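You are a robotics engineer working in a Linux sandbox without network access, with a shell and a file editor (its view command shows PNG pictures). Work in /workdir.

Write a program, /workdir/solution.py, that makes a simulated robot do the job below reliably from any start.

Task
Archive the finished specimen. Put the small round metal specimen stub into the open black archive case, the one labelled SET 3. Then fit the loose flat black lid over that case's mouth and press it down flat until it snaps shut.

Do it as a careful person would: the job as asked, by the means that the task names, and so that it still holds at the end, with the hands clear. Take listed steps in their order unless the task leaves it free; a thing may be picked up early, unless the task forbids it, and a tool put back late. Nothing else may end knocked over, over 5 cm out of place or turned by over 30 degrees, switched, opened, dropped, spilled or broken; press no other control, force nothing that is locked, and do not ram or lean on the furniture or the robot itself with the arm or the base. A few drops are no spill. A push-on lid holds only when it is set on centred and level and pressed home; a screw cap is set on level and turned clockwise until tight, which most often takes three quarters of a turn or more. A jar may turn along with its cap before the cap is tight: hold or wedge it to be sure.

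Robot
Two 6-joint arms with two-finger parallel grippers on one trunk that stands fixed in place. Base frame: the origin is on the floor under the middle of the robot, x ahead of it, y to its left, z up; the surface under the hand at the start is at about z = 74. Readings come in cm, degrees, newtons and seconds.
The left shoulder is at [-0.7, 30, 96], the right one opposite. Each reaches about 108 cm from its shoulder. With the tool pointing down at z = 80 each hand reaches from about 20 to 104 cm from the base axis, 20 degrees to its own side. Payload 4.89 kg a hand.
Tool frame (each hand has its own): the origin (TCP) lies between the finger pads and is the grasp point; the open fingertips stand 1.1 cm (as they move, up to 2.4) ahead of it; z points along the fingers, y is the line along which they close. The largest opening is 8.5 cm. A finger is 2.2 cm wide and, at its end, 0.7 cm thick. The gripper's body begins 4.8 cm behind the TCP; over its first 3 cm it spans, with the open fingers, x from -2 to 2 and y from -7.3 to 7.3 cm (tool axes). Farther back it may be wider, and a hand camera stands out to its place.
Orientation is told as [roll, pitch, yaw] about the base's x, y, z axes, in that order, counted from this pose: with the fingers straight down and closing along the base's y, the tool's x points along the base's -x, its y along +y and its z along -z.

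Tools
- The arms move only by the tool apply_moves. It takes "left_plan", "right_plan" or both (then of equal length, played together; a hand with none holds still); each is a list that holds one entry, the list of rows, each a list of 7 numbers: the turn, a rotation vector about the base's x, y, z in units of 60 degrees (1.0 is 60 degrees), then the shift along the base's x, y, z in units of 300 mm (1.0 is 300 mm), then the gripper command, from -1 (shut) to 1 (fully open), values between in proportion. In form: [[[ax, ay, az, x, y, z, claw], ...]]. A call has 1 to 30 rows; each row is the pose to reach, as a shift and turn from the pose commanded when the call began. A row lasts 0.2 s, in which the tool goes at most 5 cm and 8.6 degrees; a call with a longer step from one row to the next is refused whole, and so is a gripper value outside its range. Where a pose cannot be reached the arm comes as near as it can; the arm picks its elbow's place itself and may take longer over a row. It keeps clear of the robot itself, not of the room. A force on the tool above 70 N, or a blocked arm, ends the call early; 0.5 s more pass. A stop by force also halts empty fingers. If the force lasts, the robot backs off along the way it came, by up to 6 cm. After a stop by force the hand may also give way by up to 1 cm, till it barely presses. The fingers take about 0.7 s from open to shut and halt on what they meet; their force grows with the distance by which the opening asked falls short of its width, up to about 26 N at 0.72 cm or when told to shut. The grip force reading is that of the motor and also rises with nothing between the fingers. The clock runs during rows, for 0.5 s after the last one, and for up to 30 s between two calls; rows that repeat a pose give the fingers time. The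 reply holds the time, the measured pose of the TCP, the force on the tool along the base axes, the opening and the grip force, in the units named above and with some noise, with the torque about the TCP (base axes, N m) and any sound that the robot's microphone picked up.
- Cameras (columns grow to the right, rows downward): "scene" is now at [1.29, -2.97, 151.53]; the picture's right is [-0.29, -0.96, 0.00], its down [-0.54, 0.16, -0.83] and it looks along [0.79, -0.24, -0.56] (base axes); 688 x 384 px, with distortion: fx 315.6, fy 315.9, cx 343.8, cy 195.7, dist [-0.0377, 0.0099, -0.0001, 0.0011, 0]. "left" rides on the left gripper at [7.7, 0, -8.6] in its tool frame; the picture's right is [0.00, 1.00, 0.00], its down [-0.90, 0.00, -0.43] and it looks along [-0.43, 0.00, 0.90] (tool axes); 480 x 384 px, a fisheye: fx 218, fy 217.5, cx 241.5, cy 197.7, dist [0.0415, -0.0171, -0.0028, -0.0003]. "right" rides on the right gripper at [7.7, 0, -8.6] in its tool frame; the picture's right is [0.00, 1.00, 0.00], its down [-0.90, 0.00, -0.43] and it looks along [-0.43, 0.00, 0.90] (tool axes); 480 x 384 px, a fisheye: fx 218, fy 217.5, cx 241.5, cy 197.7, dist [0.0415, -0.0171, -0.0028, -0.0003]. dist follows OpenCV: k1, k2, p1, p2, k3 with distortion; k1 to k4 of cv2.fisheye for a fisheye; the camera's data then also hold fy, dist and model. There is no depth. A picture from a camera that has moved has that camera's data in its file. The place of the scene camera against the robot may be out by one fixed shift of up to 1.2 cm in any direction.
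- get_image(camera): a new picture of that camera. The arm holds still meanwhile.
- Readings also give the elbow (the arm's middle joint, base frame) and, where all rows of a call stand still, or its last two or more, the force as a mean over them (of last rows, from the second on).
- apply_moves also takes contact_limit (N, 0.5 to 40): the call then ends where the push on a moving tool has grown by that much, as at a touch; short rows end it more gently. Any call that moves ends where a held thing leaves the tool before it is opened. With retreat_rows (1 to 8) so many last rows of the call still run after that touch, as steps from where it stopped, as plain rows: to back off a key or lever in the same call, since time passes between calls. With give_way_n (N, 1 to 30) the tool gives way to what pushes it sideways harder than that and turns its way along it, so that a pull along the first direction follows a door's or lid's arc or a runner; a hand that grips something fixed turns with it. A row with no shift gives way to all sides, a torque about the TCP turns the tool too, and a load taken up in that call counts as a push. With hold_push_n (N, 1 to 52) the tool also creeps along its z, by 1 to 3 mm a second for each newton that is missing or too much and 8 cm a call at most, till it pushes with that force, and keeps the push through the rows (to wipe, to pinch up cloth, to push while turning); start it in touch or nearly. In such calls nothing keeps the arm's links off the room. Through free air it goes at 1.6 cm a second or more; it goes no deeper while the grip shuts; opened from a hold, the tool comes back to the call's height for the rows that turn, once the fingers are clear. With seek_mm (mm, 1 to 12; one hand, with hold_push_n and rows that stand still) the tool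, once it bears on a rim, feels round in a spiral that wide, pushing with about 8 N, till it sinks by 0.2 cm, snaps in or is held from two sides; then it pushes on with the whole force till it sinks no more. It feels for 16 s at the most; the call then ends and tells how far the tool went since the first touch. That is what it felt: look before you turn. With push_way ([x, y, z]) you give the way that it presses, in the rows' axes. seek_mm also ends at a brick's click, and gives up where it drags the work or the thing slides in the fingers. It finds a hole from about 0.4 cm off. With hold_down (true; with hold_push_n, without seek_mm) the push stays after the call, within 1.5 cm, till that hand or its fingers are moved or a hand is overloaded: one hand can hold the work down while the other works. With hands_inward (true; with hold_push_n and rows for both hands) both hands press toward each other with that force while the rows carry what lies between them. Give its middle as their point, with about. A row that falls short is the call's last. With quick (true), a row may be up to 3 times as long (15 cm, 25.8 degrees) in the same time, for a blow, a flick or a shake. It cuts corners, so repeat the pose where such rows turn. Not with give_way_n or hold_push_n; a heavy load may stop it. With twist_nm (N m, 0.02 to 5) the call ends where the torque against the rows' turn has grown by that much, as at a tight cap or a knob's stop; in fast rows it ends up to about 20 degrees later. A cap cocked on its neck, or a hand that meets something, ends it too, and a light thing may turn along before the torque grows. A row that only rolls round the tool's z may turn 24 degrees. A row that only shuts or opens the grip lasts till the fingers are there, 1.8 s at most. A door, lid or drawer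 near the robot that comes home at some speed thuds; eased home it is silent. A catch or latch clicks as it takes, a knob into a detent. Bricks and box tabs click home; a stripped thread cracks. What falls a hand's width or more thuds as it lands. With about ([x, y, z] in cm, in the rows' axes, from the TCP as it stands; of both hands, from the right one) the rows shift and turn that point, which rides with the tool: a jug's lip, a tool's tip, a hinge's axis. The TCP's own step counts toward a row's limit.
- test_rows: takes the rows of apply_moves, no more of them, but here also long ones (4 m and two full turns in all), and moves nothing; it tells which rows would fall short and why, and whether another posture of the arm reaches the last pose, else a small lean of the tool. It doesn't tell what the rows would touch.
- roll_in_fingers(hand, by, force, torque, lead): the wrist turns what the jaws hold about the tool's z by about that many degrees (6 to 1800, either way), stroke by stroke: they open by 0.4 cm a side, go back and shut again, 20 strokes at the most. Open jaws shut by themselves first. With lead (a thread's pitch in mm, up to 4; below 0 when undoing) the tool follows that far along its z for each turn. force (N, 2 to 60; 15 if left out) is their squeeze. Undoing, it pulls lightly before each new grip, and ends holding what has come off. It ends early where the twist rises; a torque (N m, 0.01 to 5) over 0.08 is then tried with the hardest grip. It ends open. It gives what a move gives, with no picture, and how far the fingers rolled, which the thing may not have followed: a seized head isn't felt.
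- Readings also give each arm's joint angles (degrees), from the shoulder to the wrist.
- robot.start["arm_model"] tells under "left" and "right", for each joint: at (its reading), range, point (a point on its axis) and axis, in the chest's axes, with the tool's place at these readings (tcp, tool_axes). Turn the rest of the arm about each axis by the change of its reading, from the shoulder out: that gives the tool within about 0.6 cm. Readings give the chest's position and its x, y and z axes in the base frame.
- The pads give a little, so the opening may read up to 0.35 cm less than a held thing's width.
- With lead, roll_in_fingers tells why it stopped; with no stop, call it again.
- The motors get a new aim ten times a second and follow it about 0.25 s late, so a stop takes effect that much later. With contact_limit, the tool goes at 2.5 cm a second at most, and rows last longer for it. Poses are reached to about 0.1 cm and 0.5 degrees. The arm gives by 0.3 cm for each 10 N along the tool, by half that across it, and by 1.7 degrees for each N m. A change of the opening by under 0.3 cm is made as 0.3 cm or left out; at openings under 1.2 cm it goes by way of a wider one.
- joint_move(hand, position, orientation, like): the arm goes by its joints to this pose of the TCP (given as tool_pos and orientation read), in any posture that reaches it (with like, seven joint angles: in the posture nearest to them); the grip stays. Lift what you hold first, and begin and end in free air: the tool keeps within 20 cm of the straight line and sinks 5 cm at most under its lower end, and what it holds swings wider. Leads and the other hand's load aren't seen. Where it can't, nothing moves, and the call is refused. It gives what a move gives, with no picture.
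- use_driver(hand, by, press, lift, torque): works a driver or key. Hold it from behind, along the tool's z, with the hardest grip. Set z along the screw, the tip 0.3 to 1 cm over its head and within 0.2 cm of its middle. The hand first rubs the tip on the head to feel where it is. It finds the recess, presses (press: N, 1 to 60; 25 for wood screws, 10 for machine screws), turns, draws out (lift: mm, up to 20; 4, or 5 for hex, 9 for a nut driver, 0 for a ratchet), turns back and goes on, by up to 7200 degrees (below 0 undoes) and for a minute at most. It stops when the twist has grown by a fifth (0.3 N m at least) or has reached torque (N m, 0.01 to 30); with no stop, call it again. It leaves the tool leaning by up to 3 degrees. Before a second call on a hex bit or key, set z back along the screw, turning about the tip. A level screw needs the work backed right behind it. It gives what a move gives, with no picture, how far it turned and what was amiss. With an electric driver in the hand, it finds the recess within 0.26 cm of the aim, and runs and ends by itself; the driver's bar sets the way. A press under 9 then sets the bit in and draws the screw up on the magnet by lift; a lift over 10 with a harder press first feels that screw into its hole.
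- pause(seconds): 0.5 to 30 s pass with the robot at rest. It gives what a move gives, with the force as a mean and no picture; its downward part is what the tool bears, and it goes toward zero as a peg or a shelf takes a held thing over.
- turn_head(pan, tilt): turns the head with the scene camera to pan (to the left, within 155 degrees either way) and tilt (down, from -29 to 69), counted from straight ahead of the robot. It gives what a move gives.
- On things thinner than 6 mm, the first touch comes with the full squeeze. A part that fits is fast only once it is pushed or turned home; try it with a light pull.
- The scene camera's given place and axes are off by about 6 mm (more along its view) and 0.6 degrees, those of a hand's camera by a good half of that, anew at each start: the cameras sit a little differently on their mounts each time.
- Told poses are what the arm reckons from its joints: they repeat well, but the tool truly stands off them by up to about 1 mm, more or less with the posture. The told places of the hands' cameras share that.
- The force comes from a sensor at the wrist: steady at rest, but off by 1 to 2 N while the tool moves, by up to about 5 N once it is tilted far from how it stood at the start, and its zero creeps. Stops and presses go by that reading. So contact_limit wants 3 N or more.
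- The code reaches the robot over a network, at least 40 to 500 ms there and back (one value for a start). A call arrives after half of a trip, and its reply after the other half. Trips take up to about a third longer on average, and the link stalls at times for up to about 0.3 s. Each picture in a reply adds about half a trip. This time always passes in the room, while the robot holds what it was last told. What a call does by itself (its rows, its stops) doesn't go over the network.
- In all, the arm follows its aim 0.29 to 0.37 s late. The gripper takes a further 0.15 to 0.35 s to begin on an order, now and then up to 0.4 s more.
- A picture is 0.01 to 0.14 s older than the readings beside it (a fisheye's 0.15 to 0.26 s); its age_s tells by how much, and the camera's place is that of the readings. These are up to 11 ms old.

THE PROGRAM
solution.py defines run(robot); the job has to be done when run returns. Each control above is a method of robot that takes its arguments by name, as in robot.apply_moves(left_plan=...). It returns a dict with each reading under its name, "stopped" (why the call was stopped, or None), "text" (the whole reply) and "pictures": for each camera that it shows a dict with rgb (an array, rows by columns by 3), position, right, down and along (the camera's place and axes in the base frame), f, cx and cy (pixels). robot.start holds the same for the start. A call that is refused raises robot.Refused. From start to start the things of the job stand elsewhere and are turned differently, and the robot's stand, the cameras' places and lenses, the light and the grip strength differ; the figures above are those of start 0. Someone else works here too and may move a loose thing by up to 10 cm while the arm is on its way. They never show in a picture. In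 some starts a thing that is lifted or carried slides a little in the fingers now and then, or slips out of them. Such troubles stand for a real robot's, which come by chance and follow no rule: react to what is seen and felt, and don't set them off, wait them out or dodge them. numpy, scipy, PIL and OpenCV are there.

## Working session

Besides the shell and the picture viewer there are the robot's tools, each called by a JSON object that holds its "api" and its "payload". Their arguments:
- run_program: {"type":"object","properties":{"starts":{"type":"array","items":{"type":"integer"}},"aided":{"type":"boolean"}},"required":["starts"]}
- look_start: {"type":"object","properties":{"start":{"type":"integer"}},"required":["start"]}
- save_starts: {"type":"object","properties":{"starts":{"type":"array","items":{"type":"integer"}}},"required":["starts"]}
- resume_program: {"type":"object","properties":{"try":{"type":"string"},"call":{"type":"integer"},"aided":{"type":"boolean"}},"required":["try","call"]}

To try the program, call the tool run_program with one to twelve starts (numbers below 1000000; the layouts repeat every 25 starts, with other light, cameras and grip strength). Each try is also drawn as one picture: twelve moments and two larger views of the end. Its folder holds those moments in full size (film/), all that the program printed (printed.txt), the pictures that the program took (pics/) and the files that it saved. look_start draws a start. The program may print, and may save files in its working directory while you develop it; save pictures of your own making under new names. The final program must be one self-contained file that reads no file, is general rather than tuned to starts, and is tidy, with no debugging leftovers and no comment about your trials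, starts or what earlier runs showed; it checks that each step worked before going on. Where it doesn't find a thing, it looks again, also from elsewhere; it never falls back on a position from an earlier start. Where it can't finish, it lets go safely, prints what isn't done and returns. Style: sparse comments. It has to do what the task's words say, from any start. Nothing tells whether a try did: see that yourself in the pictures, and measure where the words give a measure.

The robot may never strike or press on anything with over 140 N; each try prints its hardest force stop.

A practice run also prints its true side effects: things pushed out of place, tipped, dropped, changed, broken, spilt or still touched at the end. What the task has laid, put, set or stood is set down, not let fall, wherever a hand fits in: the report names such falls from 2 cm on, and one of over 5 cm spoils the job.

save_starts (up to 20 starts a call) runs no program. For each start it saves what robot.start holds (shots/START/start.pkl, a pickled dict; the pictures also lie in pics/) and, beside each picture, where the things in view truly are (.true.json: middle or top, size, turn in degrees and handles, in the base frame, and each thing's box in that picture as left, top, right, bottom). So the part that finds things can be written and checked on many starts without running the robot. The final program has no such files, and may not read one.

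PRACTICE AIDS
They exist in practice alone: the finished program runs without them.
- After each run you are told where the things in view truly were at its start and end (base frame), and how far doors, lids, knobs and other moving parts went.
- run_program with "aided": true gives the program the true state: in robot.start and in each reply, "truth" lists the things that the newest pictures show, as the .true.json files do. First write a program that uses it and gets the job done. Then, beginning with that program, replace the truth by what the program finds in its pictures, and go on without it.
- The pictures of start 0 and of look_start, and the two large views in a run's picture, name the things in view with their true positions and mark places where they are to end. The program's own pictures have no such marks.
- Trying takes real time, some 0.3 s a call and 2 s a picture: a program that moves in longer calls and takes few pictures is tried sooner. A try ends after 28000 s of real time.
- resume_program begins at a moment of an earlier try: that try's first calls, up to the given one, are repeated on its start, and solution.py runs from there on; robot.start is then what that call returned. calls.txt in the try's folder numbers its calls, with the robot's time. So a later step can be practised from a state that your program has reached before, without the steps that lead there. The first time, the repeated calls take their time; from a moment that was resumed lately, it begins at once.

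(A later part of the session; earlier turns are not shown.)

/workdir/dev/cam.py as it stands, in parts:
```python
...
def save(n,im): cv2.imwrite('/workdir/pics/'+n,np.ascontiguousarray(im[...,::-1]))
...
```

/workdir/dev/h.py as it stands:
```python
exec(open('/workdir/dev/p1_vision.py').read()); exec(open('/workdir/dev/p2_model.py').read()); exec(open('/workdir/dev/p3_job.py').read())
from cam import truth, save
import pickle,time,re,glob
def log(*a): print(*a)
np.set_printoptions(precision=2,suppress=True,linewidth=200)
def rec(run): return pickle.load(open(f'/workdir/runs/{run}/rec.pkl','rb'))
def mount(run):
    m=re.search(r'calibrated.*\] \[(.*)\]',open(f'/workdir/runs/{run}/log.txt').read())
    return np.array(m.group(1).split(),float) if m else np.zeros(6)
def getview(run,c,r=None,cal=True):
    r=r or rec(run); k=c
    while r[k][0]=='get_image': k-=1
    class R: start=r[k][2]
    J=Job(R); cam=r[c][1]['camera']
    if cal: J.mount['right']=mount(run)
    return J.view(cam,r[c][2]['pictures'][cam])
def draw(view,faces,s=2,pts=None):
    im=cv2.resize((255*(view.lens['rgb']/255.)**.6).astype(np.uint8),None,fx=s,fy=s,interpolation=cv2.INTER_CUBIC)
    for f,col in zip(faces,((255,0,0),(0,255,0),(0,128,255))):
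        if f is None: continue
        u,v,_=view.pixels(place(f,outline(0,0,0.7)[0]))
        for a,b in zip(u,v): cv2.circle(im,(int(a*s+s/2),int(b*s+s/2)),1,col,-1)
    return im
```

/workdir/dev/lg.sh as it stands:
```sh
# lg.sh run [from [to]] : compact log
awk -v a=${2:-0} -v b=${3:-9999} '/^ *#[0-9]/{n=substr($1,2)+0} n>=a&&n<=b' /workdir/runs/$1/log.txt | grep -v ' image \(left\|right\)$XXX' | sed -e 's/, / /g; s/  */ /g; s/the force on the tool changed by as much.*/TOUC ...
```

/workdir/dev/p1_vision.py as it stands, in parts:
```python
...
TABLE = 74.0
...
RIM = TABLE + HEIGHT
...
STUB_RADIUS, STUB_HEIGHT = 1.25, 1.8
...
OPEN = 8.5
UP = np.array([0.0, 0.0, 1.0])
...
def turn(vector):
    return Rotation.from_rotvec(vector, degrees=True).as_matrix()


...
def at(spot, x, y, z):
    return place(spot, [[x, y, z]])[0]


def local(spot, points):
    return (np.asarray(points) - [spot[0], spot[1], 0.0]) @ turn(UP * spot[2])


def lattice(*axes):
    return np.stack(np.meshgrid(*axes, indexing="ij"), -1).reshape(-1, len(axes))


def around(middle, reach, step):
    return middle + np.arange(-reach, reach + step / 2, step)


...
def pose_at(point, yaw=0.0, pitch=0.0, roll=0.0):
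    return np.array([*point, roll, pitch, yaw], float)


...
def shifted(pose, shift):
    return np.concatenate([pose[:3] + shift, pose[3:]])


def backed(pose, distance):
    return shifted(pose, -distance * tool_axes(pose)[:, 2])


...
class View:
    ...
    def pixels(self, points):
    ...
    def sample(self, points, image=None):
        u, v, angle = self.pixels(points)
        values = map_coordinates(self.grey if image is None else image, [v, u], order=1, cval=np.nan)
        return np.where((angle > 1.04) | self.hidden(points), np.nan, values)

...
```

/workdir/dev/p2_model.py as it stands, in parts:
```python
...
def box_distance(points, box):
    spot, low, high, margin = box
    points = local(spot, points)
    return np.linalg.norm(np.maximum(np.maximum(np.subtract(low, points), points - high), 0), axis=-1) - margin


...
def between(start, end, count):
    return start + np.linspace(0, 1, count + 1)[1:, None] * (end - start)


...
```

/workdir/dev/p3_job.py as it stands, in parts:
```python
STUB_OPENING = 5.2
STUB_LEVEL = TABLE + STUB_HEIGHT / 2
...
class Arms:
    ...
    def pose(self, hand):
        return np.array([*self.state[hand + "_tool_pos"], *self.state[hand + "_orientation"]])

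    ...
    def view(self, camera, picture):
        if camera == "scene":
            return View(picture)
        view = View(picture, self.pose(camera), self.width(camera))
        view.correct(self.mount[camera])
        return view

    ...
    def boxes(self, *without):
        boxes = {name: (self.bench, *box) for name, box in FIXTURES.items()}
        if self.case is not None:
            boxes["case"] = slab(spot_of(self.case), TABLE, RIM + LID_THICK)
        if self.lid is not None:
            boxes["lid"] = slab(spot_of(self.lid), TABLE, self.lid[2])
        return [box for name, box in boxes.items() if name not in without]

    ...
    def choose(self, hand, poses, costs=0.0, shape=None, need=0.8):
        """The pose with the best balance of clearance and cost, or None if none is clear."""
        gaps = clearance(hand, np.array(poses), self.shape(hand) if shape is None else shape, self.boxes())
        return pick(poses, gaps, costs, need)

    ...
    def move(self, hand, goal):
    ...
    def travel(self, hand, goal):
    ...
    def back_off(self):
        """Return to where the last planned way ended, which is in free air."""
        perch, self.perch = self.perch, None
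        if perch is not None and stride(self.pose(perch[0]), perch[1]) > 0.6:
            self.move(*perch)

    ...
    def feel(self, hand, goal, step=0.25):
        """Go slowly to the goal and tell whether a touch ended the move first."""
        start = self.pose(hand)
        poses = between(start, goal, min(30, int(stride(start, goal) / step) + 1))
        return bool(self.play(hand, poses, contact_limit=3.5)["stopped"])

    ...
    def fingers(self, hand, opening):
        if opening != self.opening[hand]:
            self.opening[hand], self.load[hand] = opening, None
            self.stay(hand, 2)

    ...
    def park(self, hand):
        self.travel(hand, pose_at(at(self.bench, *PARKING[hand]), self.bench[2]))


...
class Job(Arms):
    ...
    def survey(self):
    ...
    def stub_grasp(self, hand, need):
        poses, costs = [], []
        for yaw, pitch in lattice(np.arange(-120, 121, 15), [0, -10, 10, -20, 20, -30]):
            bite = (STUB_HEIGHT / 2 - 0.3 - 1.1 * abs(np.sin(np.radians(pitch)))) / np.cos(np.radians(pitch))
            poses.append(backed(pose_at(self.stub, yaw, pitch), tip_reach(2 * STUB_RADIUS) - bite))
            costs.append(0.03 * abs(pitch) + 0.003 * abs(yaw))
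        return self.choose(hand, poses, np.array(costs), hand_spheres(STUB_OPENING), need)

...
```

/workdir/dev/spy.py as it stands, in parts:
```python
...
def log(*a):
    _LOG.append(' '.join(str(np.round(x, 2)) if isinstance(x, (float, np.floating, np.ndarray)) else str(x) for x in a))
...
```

View /workdir/pics/o.png

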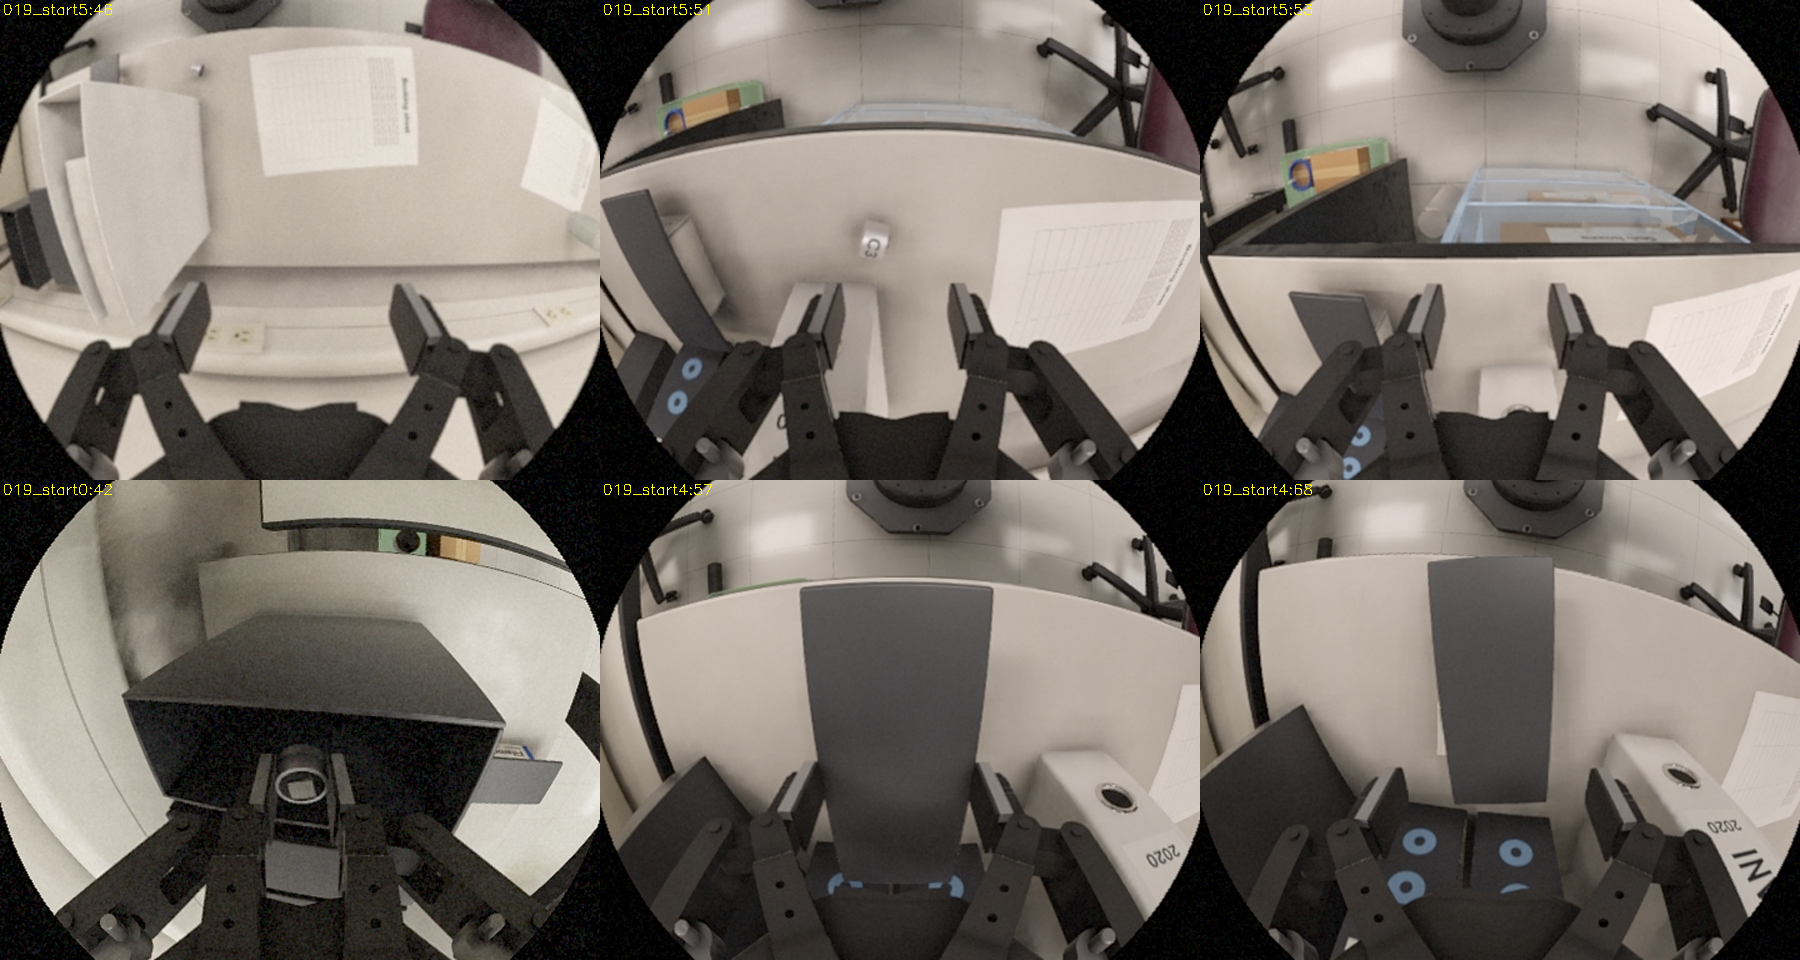

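```bash
cd /workdir/dev && python3 - <<'EOF'
import json
T=json.load(open('/workdir/shots/5/pics/000_scene.true.json'))
print(T.keys()); print([t for t in T['things'] if 'stub' in t['name']], [t for t in T['things'] if 'lid' in t['name']][-1])
EOF
bash lg.sh 019_start3 17 40 | cut -c1-130 | grep -v image
cat > mkx.sh <<'EOF'
cd /workdir/dev; (cat p1_vision.py p2_model.py p3_job.py; echo; cat $1; cat spy.py) > ../solution.py; python3 -m py_compile ../solution.py
EOF
cat > x1.py <<'EOF'

def run(robot):
    job = Job(robot); job.survey(); rng = np.random.default_rng(int(job.pose('left')[0]*1000+job.case[0]*100))
    def truth(reply):
        t = [t for t in reply['truth'] if t['name']=='specimen stub']
        return t[0] if t else None
    def shot(hand):
        r = robot.get_image(camera=hand); t = truth(r['truth'] if isinstance(r['truth'],dict) and 'truth' in r['truth'] else r)
        log('TRUE', hand, t and {k:v for k,v in t.items() if k not in('name','box')}); return t
    job.park('right')
    hand='left'
    for k in range(9):
        try:
            job.back_off()
            grasp = job.stub_grasp(hand, 0.5)
            job.fingers(hand, STUB_OPENING); job.travel(hand, backed(grasp, 6)); t = shot(hand)
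            if t is None: break
            d = np.array([*t['centre'][:2], STUB_LEVEL]) - job.stub; job.stub += d; grasp = shifted(grasp, d)
            job.move(hand, backed(grasp, 3.6)); job.feel(hand, grasp, 0.4); job.grasp(hand, 'stub'); job.perch=None
            job.move(hand, shifted(grasp, 2*UP))
            h = rng.choice([2,5,10,22]); p = at(job.bench, rng.uniform(14,26), rng.uniform(55,72), 77+h)
            job.travel(hand, pose_at(p, rng.uniform(-30,30), rng.choice([0,-10,-20,-30])))
            v = rng.choice([0,1.5,3.0]); a = rng.uniform(0,6.28)
            s = job.pose(hand); job.load[hand]=None
            rows=[[0,0,0,v*i*np.cos(a)/30,v*i*np.sin(a)/30,0,-1 if i<1 else 0.2] for i in range(1,5)]
            job.state = robot.apply_moves(left_plan=[rows]); job.opening[hand]=0.6*OPEN; job.perch=None
            log('DROP', s, 'v', v*5, np.cos(a), np.sin(a))
            job.fingers(hand, OPEN); job.move(hand, shifted(job.pose(hand), 4*UP))
            job.travel(hand, pose_at(at(job.bench, 26,58,113))); t = shot(hand)
            if t is None: break
            job.stub = np.array([*t['centre'][:2], STUB_LEVEL])
            job.travel(hand, job.choose(hand,[pose_at(job.stub+[dx,dy,20]) for dx in (0,-5,-10) for dy in (0,5,10)], 0.1*np.arange(9))); shot(hand)
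        except Mishap as m:
            log('MISHAP', m); job.fingers(hand, OPEN); job.perch=None; job.move(hand, shifted(job.pose(hand), 4*UP))
            job.travel(hand, pose_at(at(job.bench, 26,58,113))); t = shot(hand)
            if t is None: break
            job.stub = np.array([*t['centre'][:2], STUB_LEVEL])
EOF
bash mkx.sh x1.py
```

```text
dict_keys(['time_s', 'things'])
[{'name': 'specimen stub', 'centre': [67.7, 17.4, 74.9], 'size': [2.5, 2.5, 1.8], 'yaw': -62.0, 'tilt': 0, 'foot_top_z': [74.0, 75.8], 'box': [339, 252, 346, 261]}] {'name': 'slide archive case lid', 'centre': [59.0, -5.0, 77.8], 'size': [7.2, 17.0, 0.6], 'yaw': -90.0, 'tilt': 0, 'foot_top_z': [77.5, 78.1], 'box': [393, 260, 419, 308]}
 #17 t37.6 r [61.17 -26.07 116.0] [0.1 -0.1 0.6] w8.52 g0.1 F[-0.4 0.3 -0.2] 
 #18 t39.3 l [74.96 25.5 112.98] [0.0 0.0 0.0] w5.24 g0.0 F[1.1 -0.9 1.1] 
 #19 t42.8 l [84.32 41.15 82.72] [0.0 0.0 0.0] w5.24 g0.0 F[-0.1 -1.5 1.5] 
stub near [84.17 41.51 74.9 ] 0.98
 #21 t44.1 l [84.12 41.55 80.31] [0.0 0.0 0.0] w5.24 g0.0 F[1.1 -0.8 0.6] 
 #22 t46.6 l [84.25 41.46 76.67] [0.0 0.0 0.0] w5.24 g0.0 F[0.5 -1.2 0.1] CL 
 #23 t48.3 l [84.24 41.53 76.71] [0.0 0.0 0.0] w2.45 g42.6 F[0.5 -1.2 0.5] 
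 #24 t49.6 l [84.16 41.47 78.73] [0.0 0.0 0.0] w2.45 g42.7 F[0.7 -0.7 0.1] 
 #25 t54.4 l [57.82 19.93 78.75] [0.0 0.0 0.0] w2.45 g42.5 F[1.2 -0.3 -0.5] 
 #26 t56.5 l [54.87 9.94 78.73] [0.0 0.0 0.0] w2.45 g42.7 F[0.4 -0.3 0.2] 
 #27 t60.3 l [54.91 9.94 76.71] [0.0 0.0 0.0] w2.45 g42.6 F[0.5 -0.8 0.7] CL row 16  TOUCH
 #28 t61.9 pause r [61.16 -26.05 115.99] [0.1 -0.1 0.6] w8.52 g0.1 F[-0.3 0.3 -0.3] ['seconds'] 
 #29 t63.4 l [54.91 9.94 76.71] [0.0 0.0 0.0] w4.52 g0.0 F[0.3 -0.9 0.4] 
 #30 t64.9 l [54.91 9.95 82.71] [0.0 0.0 0.0] w4.52 g0.1 F[0.9 -0.5 0.0] 
 #31 t69.0 l [60.77 39.93 113.98] [0.0 0.0 0.0] w4.52 g0.1 F[0.9 -0.7 0.3] 
 #32 t70.9 r [61.16 -26.04 115.99] [0.1 -0.1 0.6] w5.24 g0.0 F[-0.4 0.6 -0.1] 
 #33 t75.7 r [53.49 9.93 82.72] [-0.2 -10.2 0.1] w5.24 g0.1 F[0.7 -0.5 -0.6] 
stub near [55.46 9.89 74.9 ] 0.99
 #35 t77.0 r [54.48 9.88 80.51] [0.4 -9.7 0.1] w5.24 g0.1 F[0.4 -0.2 -0.2] 
 #36 t79.7 r [55.17 9.87 76.85] [-0.2 -10.1 -0.4] w5.2 g0.1 F[-0.3 -0.3 -0.2] CL 
 #37 t81.4 r [55.17 9.86 76.85] [-0.2 -10.1 -0.4] w0.0 g34.2 F[-0.3 -0.5 -0.2] 
 #38 t83.3 r [55.17 9.86 76.85] [-0.2 -10.1 -0.4] w5.29 g0.1 F[-0.3 -0.5 -0.1] 
MISHAP the right hand missed the stub
 #39 t84.8 r [53.49 9.9 82.72] [-0.2 -10.1 0.1] w5.29 g0.2 F[0.4 -0.7 -1.0] 
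 #40 t85.9 r [54.07 9.94 82.84] [0.3 -10.1 0.0] w5.29 g0.1 F[0.4 0.1 -0.4] 
```

{"api": "run_program", "payload": {"starts": [9,12], "aided": true}}

```text
start 9: the program ran to its end; ended at 293 s after 148 calls; force stops 0; side effects: none; picture: runs/020_start9/film.png
truly, at the start (base frame, cm): specimen stub middle [85.7, 44.1, 74.9], turned 148.0 degrees; slide archive case middle [72.5, -27.7, 83.2], turned -112.0 degrees; sputter coater lid middle [72.8, -59.5, 115.4], turned to -0.0 degrees (shut 0.0, open 88.0); sputter coater power switch middle [54.3, -50.0, 88.5], turned to -0.0 degrees (shut 0.0, open 36.0); sputter coater timer knob middle [54.7, -62.0, 88.0], turned to 0.0 degrees (shut 0.0, open 180.0); sputter coater pump button middle [46.8, -53.0, 80.7], slid to -0.0 (shut 0.0, open 0.3)
truly, at the end (base frame, cm): specimen stub middle [79.7, 31.6, 74.9], turned -99.0 degrees; slide archive case middle [72.5, -27.7, 83.2], turned -112.0 degrees; printed sheet middle [69.5, 31.9, 74.0], its own corners [[60.2, 16.9, 74.1], [81.6, 19.1, 74.0], [78.9, 46.9, 74.0], [57.4, 44.7, 74.0]], 100% lying open; ring binder middle [79.0, 4.5, 88.5], turned -90.0 degrees; slide archive case lid middle [85.0, -14.2, 92.7], turned -90.0 degrees; sputter coater lid middle [72.8, -59.5, 115.4], turned to -0.0 degrees (shut 0.0, open 88.0); slide archive case lid middle [85.0, -6.0, 92.7], turned -90.0 degrees; sputter coater power switch middle [54.3, -50.0, 88.5], turned to -0.0 degrees (shut 0.0, open 36.0); slide archive case middle [85.0, -6.0, 83.2], turned -90.0 degrees; slide archive case middle [85.0, -14.2, 83.2], turned -90.0 degrees; slide archive case lid middle [64.0, -10.0, 77.8], turned -90.0 degrees; filament box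 middle [64.0, -10.0, 75.7], turned 0.0 degrees
truly, parts that move: sputter coater lid turns from 0 (shut) to 88 (open) degrees: -0 at the start, -0 to -0 on the way, -0 at the end; sputter coater power switch turns from 0 (shut) to 36 (open) degrees: -0 at the start, -0 to -0 on the way, -0 at the end; sputter coater timer knob turns from 0 (shut) to 180 (open) degrees: 0 at the start, 0 to 0 on the way, 0 at the end; sputter coater pump button slides from 0 (shut) to 3 (open) mm: -0 at the start, -0 to -0 on the way, -0 at the end; sputter coater coat button slides from 0 (shut) to 3 (open) mm: -0 at the start, -0 to -0 on the way, -0 at the end; plastic tower top drawer slides from 0 (shut) to 260 (open) mm: 0 at the start, 0 to 0 on the way, 0 at the end; maroon seat chair seat turns from 0 (shut) to 360 (open) degrees: 0 at the start, 0 to 0 on the way, 0 at the end

start 12: the program ran to its end; ended at 267 s after 153 calls; force stops 0; side effects: none; picture: runs/020_start12/film.png
truly, at the start (base frame, cm): specimen stub middle [80.2, 21.1, 74.9], turned 165.0 degrees; slide archive case middle [63.2, -31.7, 83.2], turned -95.0 degrees; sputter coater lid middle [67.8, -64.5, 115.4], turned to -0.0 degrees (shut 0.0, open 88.0); sputter coater power switch middle [49.3, -55.0, 88.5], turned to -0.0 degrees (shut 0.0, open 36.0); ring binder middle [74.0, -0.5, 88.5], turned -90.0 degrees; slide archive case lid middle [80.0, -19.2, 92.7], turned -90.0 degrees; sputter coater timer knob middle [49.7, -67.0, 88.0], turned to 0.0 degrees (shut 0.0, open 180.0); slide archive case lid middle [80.0, -11.0, 92.7], turned -90.0 degrees; sputter coater pump button middle [41.8, -58.0, 80.7], slid to -0.0 (shut 0.0, open 0.3); slide archive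 case lid middle [59.0, -15.0, 77.8], turned -90.0 degrees; filament box middle [59.0, -15.0, 75.7], turned 0.0 degrees; slide archive case middle [80.0, -19.2, 83.2], turned -90.0 degrees
truly, at the end (base frame, cm): specimen stub middle [66.8, 24.1, 75.2], turned 126.0 degrees; slide archive case middle [63.2, -31.7, 83.2], turned -95.0 degrees; printed sheet middle [64.0, 27.7, 74.0], its own corners [[54.7, 12.7, 74.1], [76.2, 14.9, 74.0], [73.3, 42.7, 74.0], [51.8, 40.4, 74.0]], 100% lying open; ring binder middle [74.0, -0.5, 88.5], turned -90.0 degrees; slide archive case lid middle [80.0, -19.2, 92.7], turned -90.0 degrees; sputter coater lid middle [67.8, -64.5, 115.4], turned to -0.0 degrees (shut 0.0, open 88.0); slide archive case lid middle [80.0, -11.0, 92.7], turned -90.0 degrees; sputter coater power switch middle [49.3, -55.0, 88.5], turned to -0.0 degrees (shut 0.0, open 36.0); slide archive case middle [80.0, -11.0, 83.2], turned -90.0 degrees; slide archive case middle [80.0, -19.2, 83.2], turned -90.0 degrees; slide archive case lid middle [59.0, -15.0, 77.8], turned -90.0 degrees; filament box middle [59.0, -15.0, 75.7], turned 0.0 degrees
truly, parts that move: sputter coater lid turns from 0 (shut) to 88 (open) degrees: -0 at the start, -0 to -0 on the way, -0 at the end; sputter coater power switch turns from 0 (shut) to 36 (open) degrees: -0 at the start, -0 to -0 on the way, -0 at the end; sputter coater timer knob turns from 0 (shut) to 180 (open) degrees: 0 at the start, 0 to 0 on the way, 0 at the end; sputter coater pump button slides from 0 (shut) to 3 (open) mm: -0 at the start, -0 to -0 on the way, -0 at the end; sputter coater coat button slides from 0 (shut) to 3 (open) mm: -0 at the start, -0 to -0 on the way, -0 at the end; plastic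 tower top drawer slides from 0 (shut) to 260 (open) mm: 0 at the start, 0 to 0 on the way, 0 at the end
```

```bash
cd /workdir/dev && for r in 020_start9 020_start12; do grep -E "TRUE|DROP|MISHAP| g[2-4][0-9]" ../runs/$r/log.txt | awk '/DROP/{print; n=1; next} /MISHAP/{print} /TRUE/{if(n==1){print; n=0}} /#/{ if (match($0,/w[0-9.]+/)) {w=substr($0,RSTART,RLENGTH); if(w!=p) printf "%s ", w; p=w}}' | sed "s/'size': [^]]*\]//; s/'foot_top_z.*//" | cut -c1-150; done
cat > t9.py <<'EOF'
exec(open('h.py').read())
# dataset of stub pictures
D=[]
for run in ('020_start9','020_start12'):
    r=rec(run)
    for c,(n,kw,g) in enumerate(r):
        if n=='get_image' and kw['camera']=='left':
            T=g['truth']; t=[t for t in T if t['name']=='specimen stub']
            if t: D.append((run,c,getview(run,c,r),t[0]))
ims=[]
for run,c,v,t in D:
    u,w,_=v.pixels(np.array(t['centre'])); d=np.linalg.norm(v.eye-t['centre']); s=int(218/d*4.5)
    im=cv2.getRectSubPix(v.lens['rgb'],(2*s,2*s),(float(u),float(w))); im=cv2.resize(im,(150,150),interpolation=cv2.INTER_CUBIC)
    cv2.putText(im,f"{c} t{t['tilt']:.0f} y{t['yaw']:.0f}",(2,12),0,.4,(255,0,0)); ims.append(im)
while len(ims)%12: ims.append(0*ims[0])
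save('o.png',np.vstack([np.hstack(ims[i:i+12]) for i in range(0,len(ims),12)]))
EOF
python3 t9.py
```

```text
MISHAP the left hand missed the stub
w2.46 DROP [ 79.09  34.52  79.03  -0.1   -9.9  -18.9 ] v 7.5 -0.96 -0.29
TRUE left {'centre': [78.3, 33.9, 74.9], , 'yaw': 132.0, 'tilt': 0, 
DROP [ 72.21  27.59  82.01  -0.2  -10.1  -16.9 ] v 7.5 -0.82 -0.57
TRUE left {'centre': [77.5, 25.8, 75.2], , 'yaw': 0.0, 'tilt': 92, 
w1.79 DROP [78.87 31.08 82.02 -0.1   0.4  -9.6 ] v 0.0 0.68 -0.73
TRUE left {'centre': [78.8, 28.2, 74.9], , 'yaw': 87.0, 'tilt': 180, 
w2.46 DROP [ 74.49  39.45  82.     0.2  -29.6   10.8 ] v 15.0 -0.45 0.9
TRUE left {'centre': [60.7, 58.8, 75.2], , 'yaw': 138.0, 'tilt': 92, 
w2.69 DROP [ 69.24  37.13  87.02  -0.4  -19.9    9.8 ] v 7.5 -0.92 0.4
TRUE left {'centre': [69.0, 33.5, 74.9], , 'yaw': -154.0, 'tilt': 0, 
w2.46 DROP [ 77.81  33.05  78.95   0.3  -19.9  -20.7 ] v 0.0 -0.1 0.99
TRUE left {'centre': [79.4, 32.4, 74.9], , 'yaw': -174.0, 'tilt': 0, 
DROP [ 75.66  24.45  81.98   0.1  -20.1  -21.1 ] v 0.0 1.0 -0.08
TRUE left {'centre': [80.9, 21.6, 74.9], , 'yaw': -59.0, 'tilt': 180, 
DROP [ 77.75  30.87  82.04   0.1  -10.   -17.3 ] v 0.0 0.76 -0.65
TRUE left {'centre': [79.7, 31.6, 74.9], , 'yaw': -99.0, 'tilt': 180, 
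w2.44 DROP [ 67.89  25.5   87.02   0.2  -20.   -11.5 ] v 7.5 -1.0 -0.09
TRUE left {'centre': [75.3, 21.1, 74.9], , 'yaw': -167.0, 'tilt': 1, 
DROP [63.2  19.84 78.95  0.   -9.8  20.8 ] v 15.0 0.99 -0.13
TRUE left {'centre': [65.1, 20.2, 74.9], , 'yaw': -156.0, 'tilt': 0, 
DROP [ 73.48  18.39  99.05  -0.3  -30.2  -22.6 ] v 7.5 0.31 -0.95
TRUE left {'centre': [77.5, 15.1, 74.9], , 'yaw': -159.0, 'tilt': 0, 
DROP [64.76 27.05 81.92 -0.2   0.1   2.2 ] v 15.0 -0.33 0.94
TRUE left {'centre': [63.9, 28.2, 74.9], , 'yaw': -140.0, 'tilt': 0, 
DROP [ 68.44  32.17  99.04  -0.4  -10.   -26.7 ] v 0.0 0.72 0.7
TRUE left {'centre': [72.0, 25.4, 74.9], , 'yaw': -164.0, 'tilt': 180, 
w2.48 DROP [ 65.56  25.65  87.02   0.2    0.4  -19.2 ] v 15.0 -0.93 0.37
TRUE left {'centre': [62.4, 23.4, 75.2], , 'yaw': 146.0, 'tilt': 92, 
w1.8 DROP [ 72.    28.63  81.98  -0.2  -10.1   29.7 ] v 0.0 -0.64 0.77
TRUE left {'centre': [72.3, 28.9, 75.2], , 'yaw': -146.0, 'tilt': 92, 
DROP [ 74.58  32.12  99.03  -0.1  -29.8   21.8 ] v 7.5 -0.9 -0.44
TRUE left {'centre': [72.5, 33.7, 74.9], , 'yaw': -164.0, 'tilt': 180, 
w2.48 DROP [ 64.39  22.3   86.97  -0.1  -19.9    9.2 ] v 0.0 -0.62 0.78
TRUE left {'centre': [66.8, 24.1, 75.2], , 'yaw': 126.0, 'tilt': 92, 
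```

View /workdir/pics/o.png

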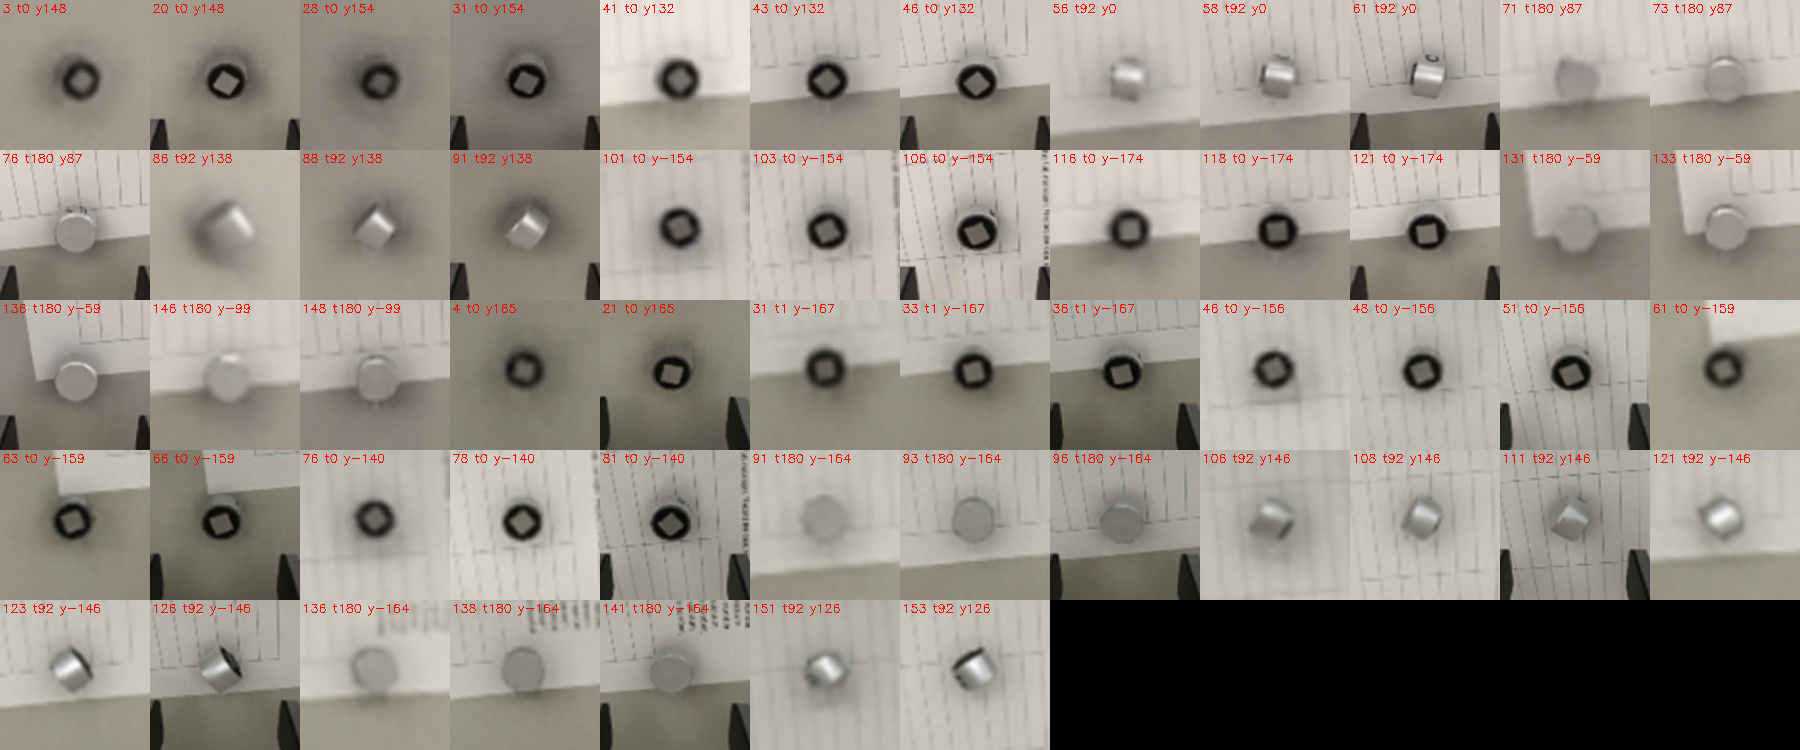

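```bash
cd /workdir/dev && cat > stubdet.py <<'EOF'
def stub_outline(centre, axis, eye):
    """The stub's outline as seen from the eye: complex offsets and tangents in the level of its centre."""
    sight = centre - eye
    across = np.cross(axis, sight + 1e-6)
    across /= np.linalg.norm(across)
    bulge = np.cross(across, axis) * -np.sign(np.cross(across, axis) @ sight * (axis @ sight) + 1e-9)
    angles = np.linspace(0, np.pi, 9)[:, None]
    end = STUB_HEIGHT / 2 * axis + STUB_RADIUS * (np.cos(angles) * across + np.sin(angles) * bulge)
    half = np.vstack([end, between(end[-1], -end[0], 5)[:-1]])
    points = np.vstack([half, -half, half[:1]])
    flat = (points - sight * points[:, 2:] / sight[2]) @ [1, 1j, 0]
    return (flat[1:] + flat[:-1]) / 2, np.diff(flat)


def find_stub(view, xs, ys, level, allowed, eps=0.1, sig=0.13, K=8):
    step = xs[1] - xs[0]
    points = lattice(xs, ys, [level + 1.05])
    plan = view.sample(points, np.log(view.grey + 0.06 * view.bright)).reshape(len(xs), -1)
    dx, dy = np.gradient(cv2.GaussianBlur(plan, (0, 0), sig / step), step)
    edges = np.nan_to_num((dx + 1j * dy) ** 2 / (dx ** 2 + dy ** 2 + eps ** 2))
    ring = lattice(around(0, 1.8, step), around(0, 1.8, step)) @ [1, 1j]
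    kernel = (np.conj(ring) ** 2 / (np.abs(ring) ** 2 + 1e-9) * np.exp(-((np.abs(ring) - 1.25) / 0.3) ** 2)).reshape(37, 37)
    rough = cv2.filter2D(edges.real, -1, kernel.real) - cv2.filter2D(edges.imag, -1, kernel.imag)
    rough = np.where(allowed(points).reshape(rough.shape) & (rough == cv2.dilate(rough, np.ones((15, 15)))), rough, 0).ravel()
    found = []
    shifts = lattice(around(0, 0.8, 0.1), around(0, 0.8, 0.1)) @ [1, 1j]
    for point in points[np.argsort(-rough)[:K]]:
        best=[]
        for heading in (None, *range(0, 180, 15)):
            axis = UP if heading is None else turn(UP * heading)[:, 0]
            offsets, tangents = stub_outline(point, axis, view.eye)
            cells = (point[0] - xs[0] + 1j * (point[1] - ys[0]) + shifts[:, None] + offsets) / step
            seen = map_coordinates(edges, [cells.real, cells.imag], order=1)
            scores = -(seen @ (np.conj(tangents) ** 2 / (np.abs(tangents) + 1e-9))).real / np.abs(tangents).sum()
            s = shifts[scores.argmax()]
            best.append((scores.max(), point + [s.real, s.imag, 0], heading))
        found.append(max(best,key=lambda b:b[0]))
    return sorted(found,key=lambda b:-b[0])
EOF
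cat > t10.py <<'EOF'
exec(open('h.py').read()); exec(open('stubdet.py').read())
import sys
D=[]
for run,s in (('020_start9',9),('020_start12',12)):
    r=rec(run)
    for c,(n,kw,g) in enumerate(r):
        if n=='get_image' and kw['camera']=='left':
            T=g['truth']; t=[t for t in T if t['name']=='specimen stub']
            if t: D.append((run,s,c,getview(run,c,r),t[0]))
def ev(eps,sig,verbose=False):
  out=[]
  for run,s,c,v,t in D:
    T=truth(s)
    class R: start=None
    J=Job(R); J.bench=np.array([*T['corner'],0]); J.case=pose_at((*T['case'][:2],RIM),T['case'][2]); J.lid=pose_at((*T['lid'][:2],78.1))
    def allowed(p):
        x,y,_=local(J.bench,p).T
        return (x>0.5)&(x<45)&(y>0.5)&(y<110)&(np.min([box_distance(p,b) for b in J.boxes()],0)>0.8)
    d=np.linalg.norm(v.eye-t['centre'])
    if d<20: xs,ys=around(t['centre'][0],12,.1),around(t['centre'][1],12,.1)
    else: xs,ys=J.bench[0]+np.arange(-2,47,.1),J.bench[1]+np.arange(25,112,.1)
    t0=time.time(); f=find_stub(v,xs,ys,TABLE,allowed,eps,sig); t0=time.time()-t0
    good=[b for b in f if np.linalg.norm(b[1][:2]-t['centre'][:2])<1.8]; bad=[b for b in f if np.linalg.norm(b[1][:2]-t['centre'][:2])>=1.8]
    g=good[0] if good else (0,np.zeros(3),None)
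    out.append((d,t['tilt'],g[0],bad[0][0]))
    if verbose: print(s,c,f"d{d:.0f} tilt{t['tilt']} yaw{t['yaw']%180} score {g[0]:.2f} h {g[2]}",(g[1]-t['centre'])[:2],f"false {bad[0][0]:.2f}",local(J.bench,bad[0][1])[:2],round(t0,1))
  o=np.array(out)
  for lo,hi in ((0,20),(20,35),(35,99)):
    m=(o[:,0]>lo)&(o[:,0]<hi); print(eps,sig,lo,m.sum(),'true min/med',o[m,2].min().round(2),np.median(o[m,2]).round(2),'false max/med',o[m,3].max().round(2),np.median(o[m,3]).round(2),'wrong',(o[m,2]<o[m,3]).sum())
if __name__=='__main__': ev(.1,.13,True)
EOF
python3 t10.py 2>&1 | cut -c1-110
```

```text
<string>:20: RuntimeWarning: invalid value encountered in divide
9 3 d52 tilt0 yaw148.0 score 0.95 h None [0.2 0.1] false 0.49 [ 6.8 27.7] 0.7
9 20 d18 tilt0 yaw148.0 score 0.77 h None [-0.  -0.1] false 0.44 [20.4 72.2] 0.1
9 28 d51 tilt0 yaw154.0 score 0.90 h None [0.3 0.1] false 0.47 [43.1 36.9] 0.6
9 31 d18 tilt0 yaw154.0 score 0.73 h None [-0.1 -0.1] false 0.26 [27.9 59.9] 0.1
9 41 d48 tilt0 yaw132.0 score 0.95 h None [0.2 0.1] false 0.44 [17.7 76.7] 0.5
9 43 d30 tilt0 yaw132.0 score 0.94 h None [0.2 0.1] false 0.46 [17.6 76.8] 0.6
9 46 d18 tilt0 yaw132.0 score 0.72 h 15 [0.8 0.2] false 0.44 [15.3 70.7] 0.1
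9 56 d47 tilt92 yaw0.0 score 0.65 h 165 [0.6 0.1] false 0.47 [17.9 76.7] 0.6
9 58 d29 tilt92 yaw0.0 score 0.75 h None [0.2 0.3] false 0.45 [25.6 52.8] 0.5
9 61 d18 tilt92 yaw0.0 score 0.75 h None [0.3 0.3] false 0.36 [13.2 51.7] 0.2
9 71 d47 tilt180 yaw87.0 score 0.66 h None [0.1 0. ] false 0.52 [43.1 37.2] 0.5
9 73 d30 tilt180 yaw87.0 score 0.73 h None [0.2 0. ] false 0.44 [23.1 77.1] 0.6
9 76 d18 tilt180 yaw87.0 score 0.59 h 30 [ 0.1 -0. ] false 0.35 [22.3 63.8] 0.1
9 86 d58 tilt92 yaw138.0 score 0.59 h 135 [ 0.9 -0.4] false 0.51 [43.2 36.5] 0.6
9 88 d29 tilt92 yaw138.0 score 0.64 h 45 [ 0.2 -0.1] false 0.48 [ 1.9 73.5] 0.6
9 91 d18 tilt92 yaw138.0 score 0.73 h 150 [ 0.1 -0.1] false 0.29 [ 1.8 80.5] 0.1
9 101 d47 tilt0 yaw26.0 score 0.96 h None [0.2 0.2] false 0.53 [43.1 36.9] 0.6
9 103 d30 tilt0 yaw26.0 score 0.94 h None [0.2 0.2] false 0.46 [17.7 76.6] 0.6
9 106 d18 tilt0 yaw26.0 score 0.77 h None [-0.   0.2] false 0.47 [15.2 70.8] 0.1
9 116 d48 tilt0 yaw6.0 score 0.89 h None [0.2 0.2] false 0.44 [ 25.5 106.8] 0.5
9 118 d30 tilt0 yaw6.0 score 0.93 h None [0.2 0.2] false 0.44 [26.1 52.9] 0.5
9 121 d18 tilt0 yaw6.0 score 0.77 h None [-0.1  0.2] false 0.39 [15.7 70.8] 0.1
9 131 d48 tilt180 yaw121.0 score 0.68 h None [0.2 0.1] false 0.43 [ 5.1 75.1] 0.5
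9 133 d30 tilt180 yaw121.0 score 0.79 h None [0.  0.1] false 0.44 [23.7 76.4] 0.7
9 136 d18 tilt180 yaw121.0 score 0.76 h None [ 0.1 -0. ] false 0.32 [23.9 52.4] 0.2
9 146 d48 tilt180 yaw81.0 score 0.59 h None [0.  0.2] false 0.42 [ 5.1 75.1] 0.7
9 148 d30 tilt180 yaw81.0 score 0.66 h None [0.1 0.1] false 0.44 [26.2 52.9] 0.7
12 4 d48 tilt0 yaw165.0 score 0.94 h None [-0.5  0. ] false 0.47 [42.4 36.8] 0.6
12 21 d18 tilt0 yaw165.0 score 0.82 h None [-0.7 -0. ] false 0.43 [25.2 52.8] 0.1
12 31 d47 tilt1 yaw13.0 score 0.94 h None [-0.4  0. ] false 0.49 [42.1 36.7] 0.5
12 33 d30 tilt1 yaw13.0 score 0.91 h None [-0.4 -0.1] false 0.43 [25.2 52.8] 0.5
12 36 d18 tilt1 yaw13.0 score 0.79 h None [-0.5 -0.1] false 0.45 [24.7 52.8] 0.1
12 46 d47 tilt0 yaw24.0 score 0.96 h None [-0.3 -0.1] false 0.54 [14.9 70.5] 0.6
12 48 d30 tilt0 yaw24.0 score 0.95 h None [-0.3 -0.1] false 0.43 [ 4.  74.3] 0.6
12 51 d18 tilt0 yaw24.0 score 0.84 h None [-0.4 -0. ] false 0.44 [18.7 57.2] 0.1
12 61 d48 tilt0 yaw21.0 score 0.93 h None [-0.4  0.1] false 0.53 [42.5 36.6] 0.5
12 63 d30 tilt0 yaw21.0 score 0.83 h None [-0.2 -0.3] false 0.44 [22.9 75.9] 0.5
12 66 d18 tilt0 yaw21.0 score 0.77 h 0 [-0.6 -0.1] false 0.42 [25.  52.3] 0.1
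12 76 d47 tilt0 yaw40.0 score 0.94 h None [-0.3 -0.1] false 0.44 [ 4.2 74.8] 0.4
12 78 d30 tilt0 yaw40.0 score 0.96 h None [-0.3 -0.1] false 0.51 [ 2.  72.1] 0.5
12 81 d18 tilt0 yaw40.0 score 0.84 h None [-0.6 -0.2] false 0.44 [ 4.2 74.2] 0.1
12 91 d47 tilt180 yaw16.0 score 0.80 h None [-0.2 -0.1] false 0.52 [42.4 36.6] 0.5
12 93 d30 tilt180 yaw16.0 score 0.85 h None [-0.3 -0.1] false 0.43 [ 7.3 51. ] 0.5
12 96 d18 tilt180 yaw16.0 score 0.75 h 150 [-0.3 -0. ] false 0.41 [24.4 53.4] 0.1
12 106 d47 tilt92 yaw146.0 score 0.77 h None [-0.3 -0.1] false 0.43 [22.8 77.2] 0.5
12 108 d29 tilt92 yaw146.0 score 0.84 h None [-0.4 -0.1] false 0.53 [ 1.8 74.5] 0.6
12 111 d18 tilt92 yaw146.0 score 0.68 h None [-0.3 -0.1] false 0.42 [ 6.3 51.8] 0.1
12 121 d47 tilt92 yaw34.0 score 0.86 h None [-0.3 -0.1] false 0.49 [14.9 71.1] 0.5
12 123 d29 tilt92 yaw34.0 score 0.77 h None [-0.3  0. ] false 0.44 [17.3 76.9] 0.6
12 126 d18 tilt92 yaw34.0 score 0.61 h 15 [-0.5 -0.2] false 0.35 [19.6 71.5] 0.1
12 136 d49 tilt180 yaw16.0 score 0.79 h None [-0.4 -0.1] false 0.50 [42.1 36.9] 0.6
12 138 d30 tilt180 yaw16.0 score 0.87 h None [-0.5 -0.1] false 0.52 [ 9.8 76.4] 0.7
12 141 d18 tilt180 yaw16.0 score 0.62 h 45 [-0.4 -0.1] false 0.45 [22.1 77.3] 0.1
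12 151 d46 tilt92 yaw126.0 score 0.77 h None [-0.2  0.1] false 0.49 [17.3 77.1] 0.6
12 153 d29 tilt92 yaw126.0 score 0.78 h 30 [-0.3 -0.1] false 0.45 [ 4.1 75.2] 0.4
0.1 0.13 0 18 true min/med 0.59 0.75 false max/med 0.47 0.42 wrong 0
0.1 0.13 20 17 true min/med 0.64 0.84 false max/med 0.53 0.44 wrong 0
0.1 0.13 35 20 true min/med 0.59 0.88 false max/med 0.54 0.49 wrong 0
```

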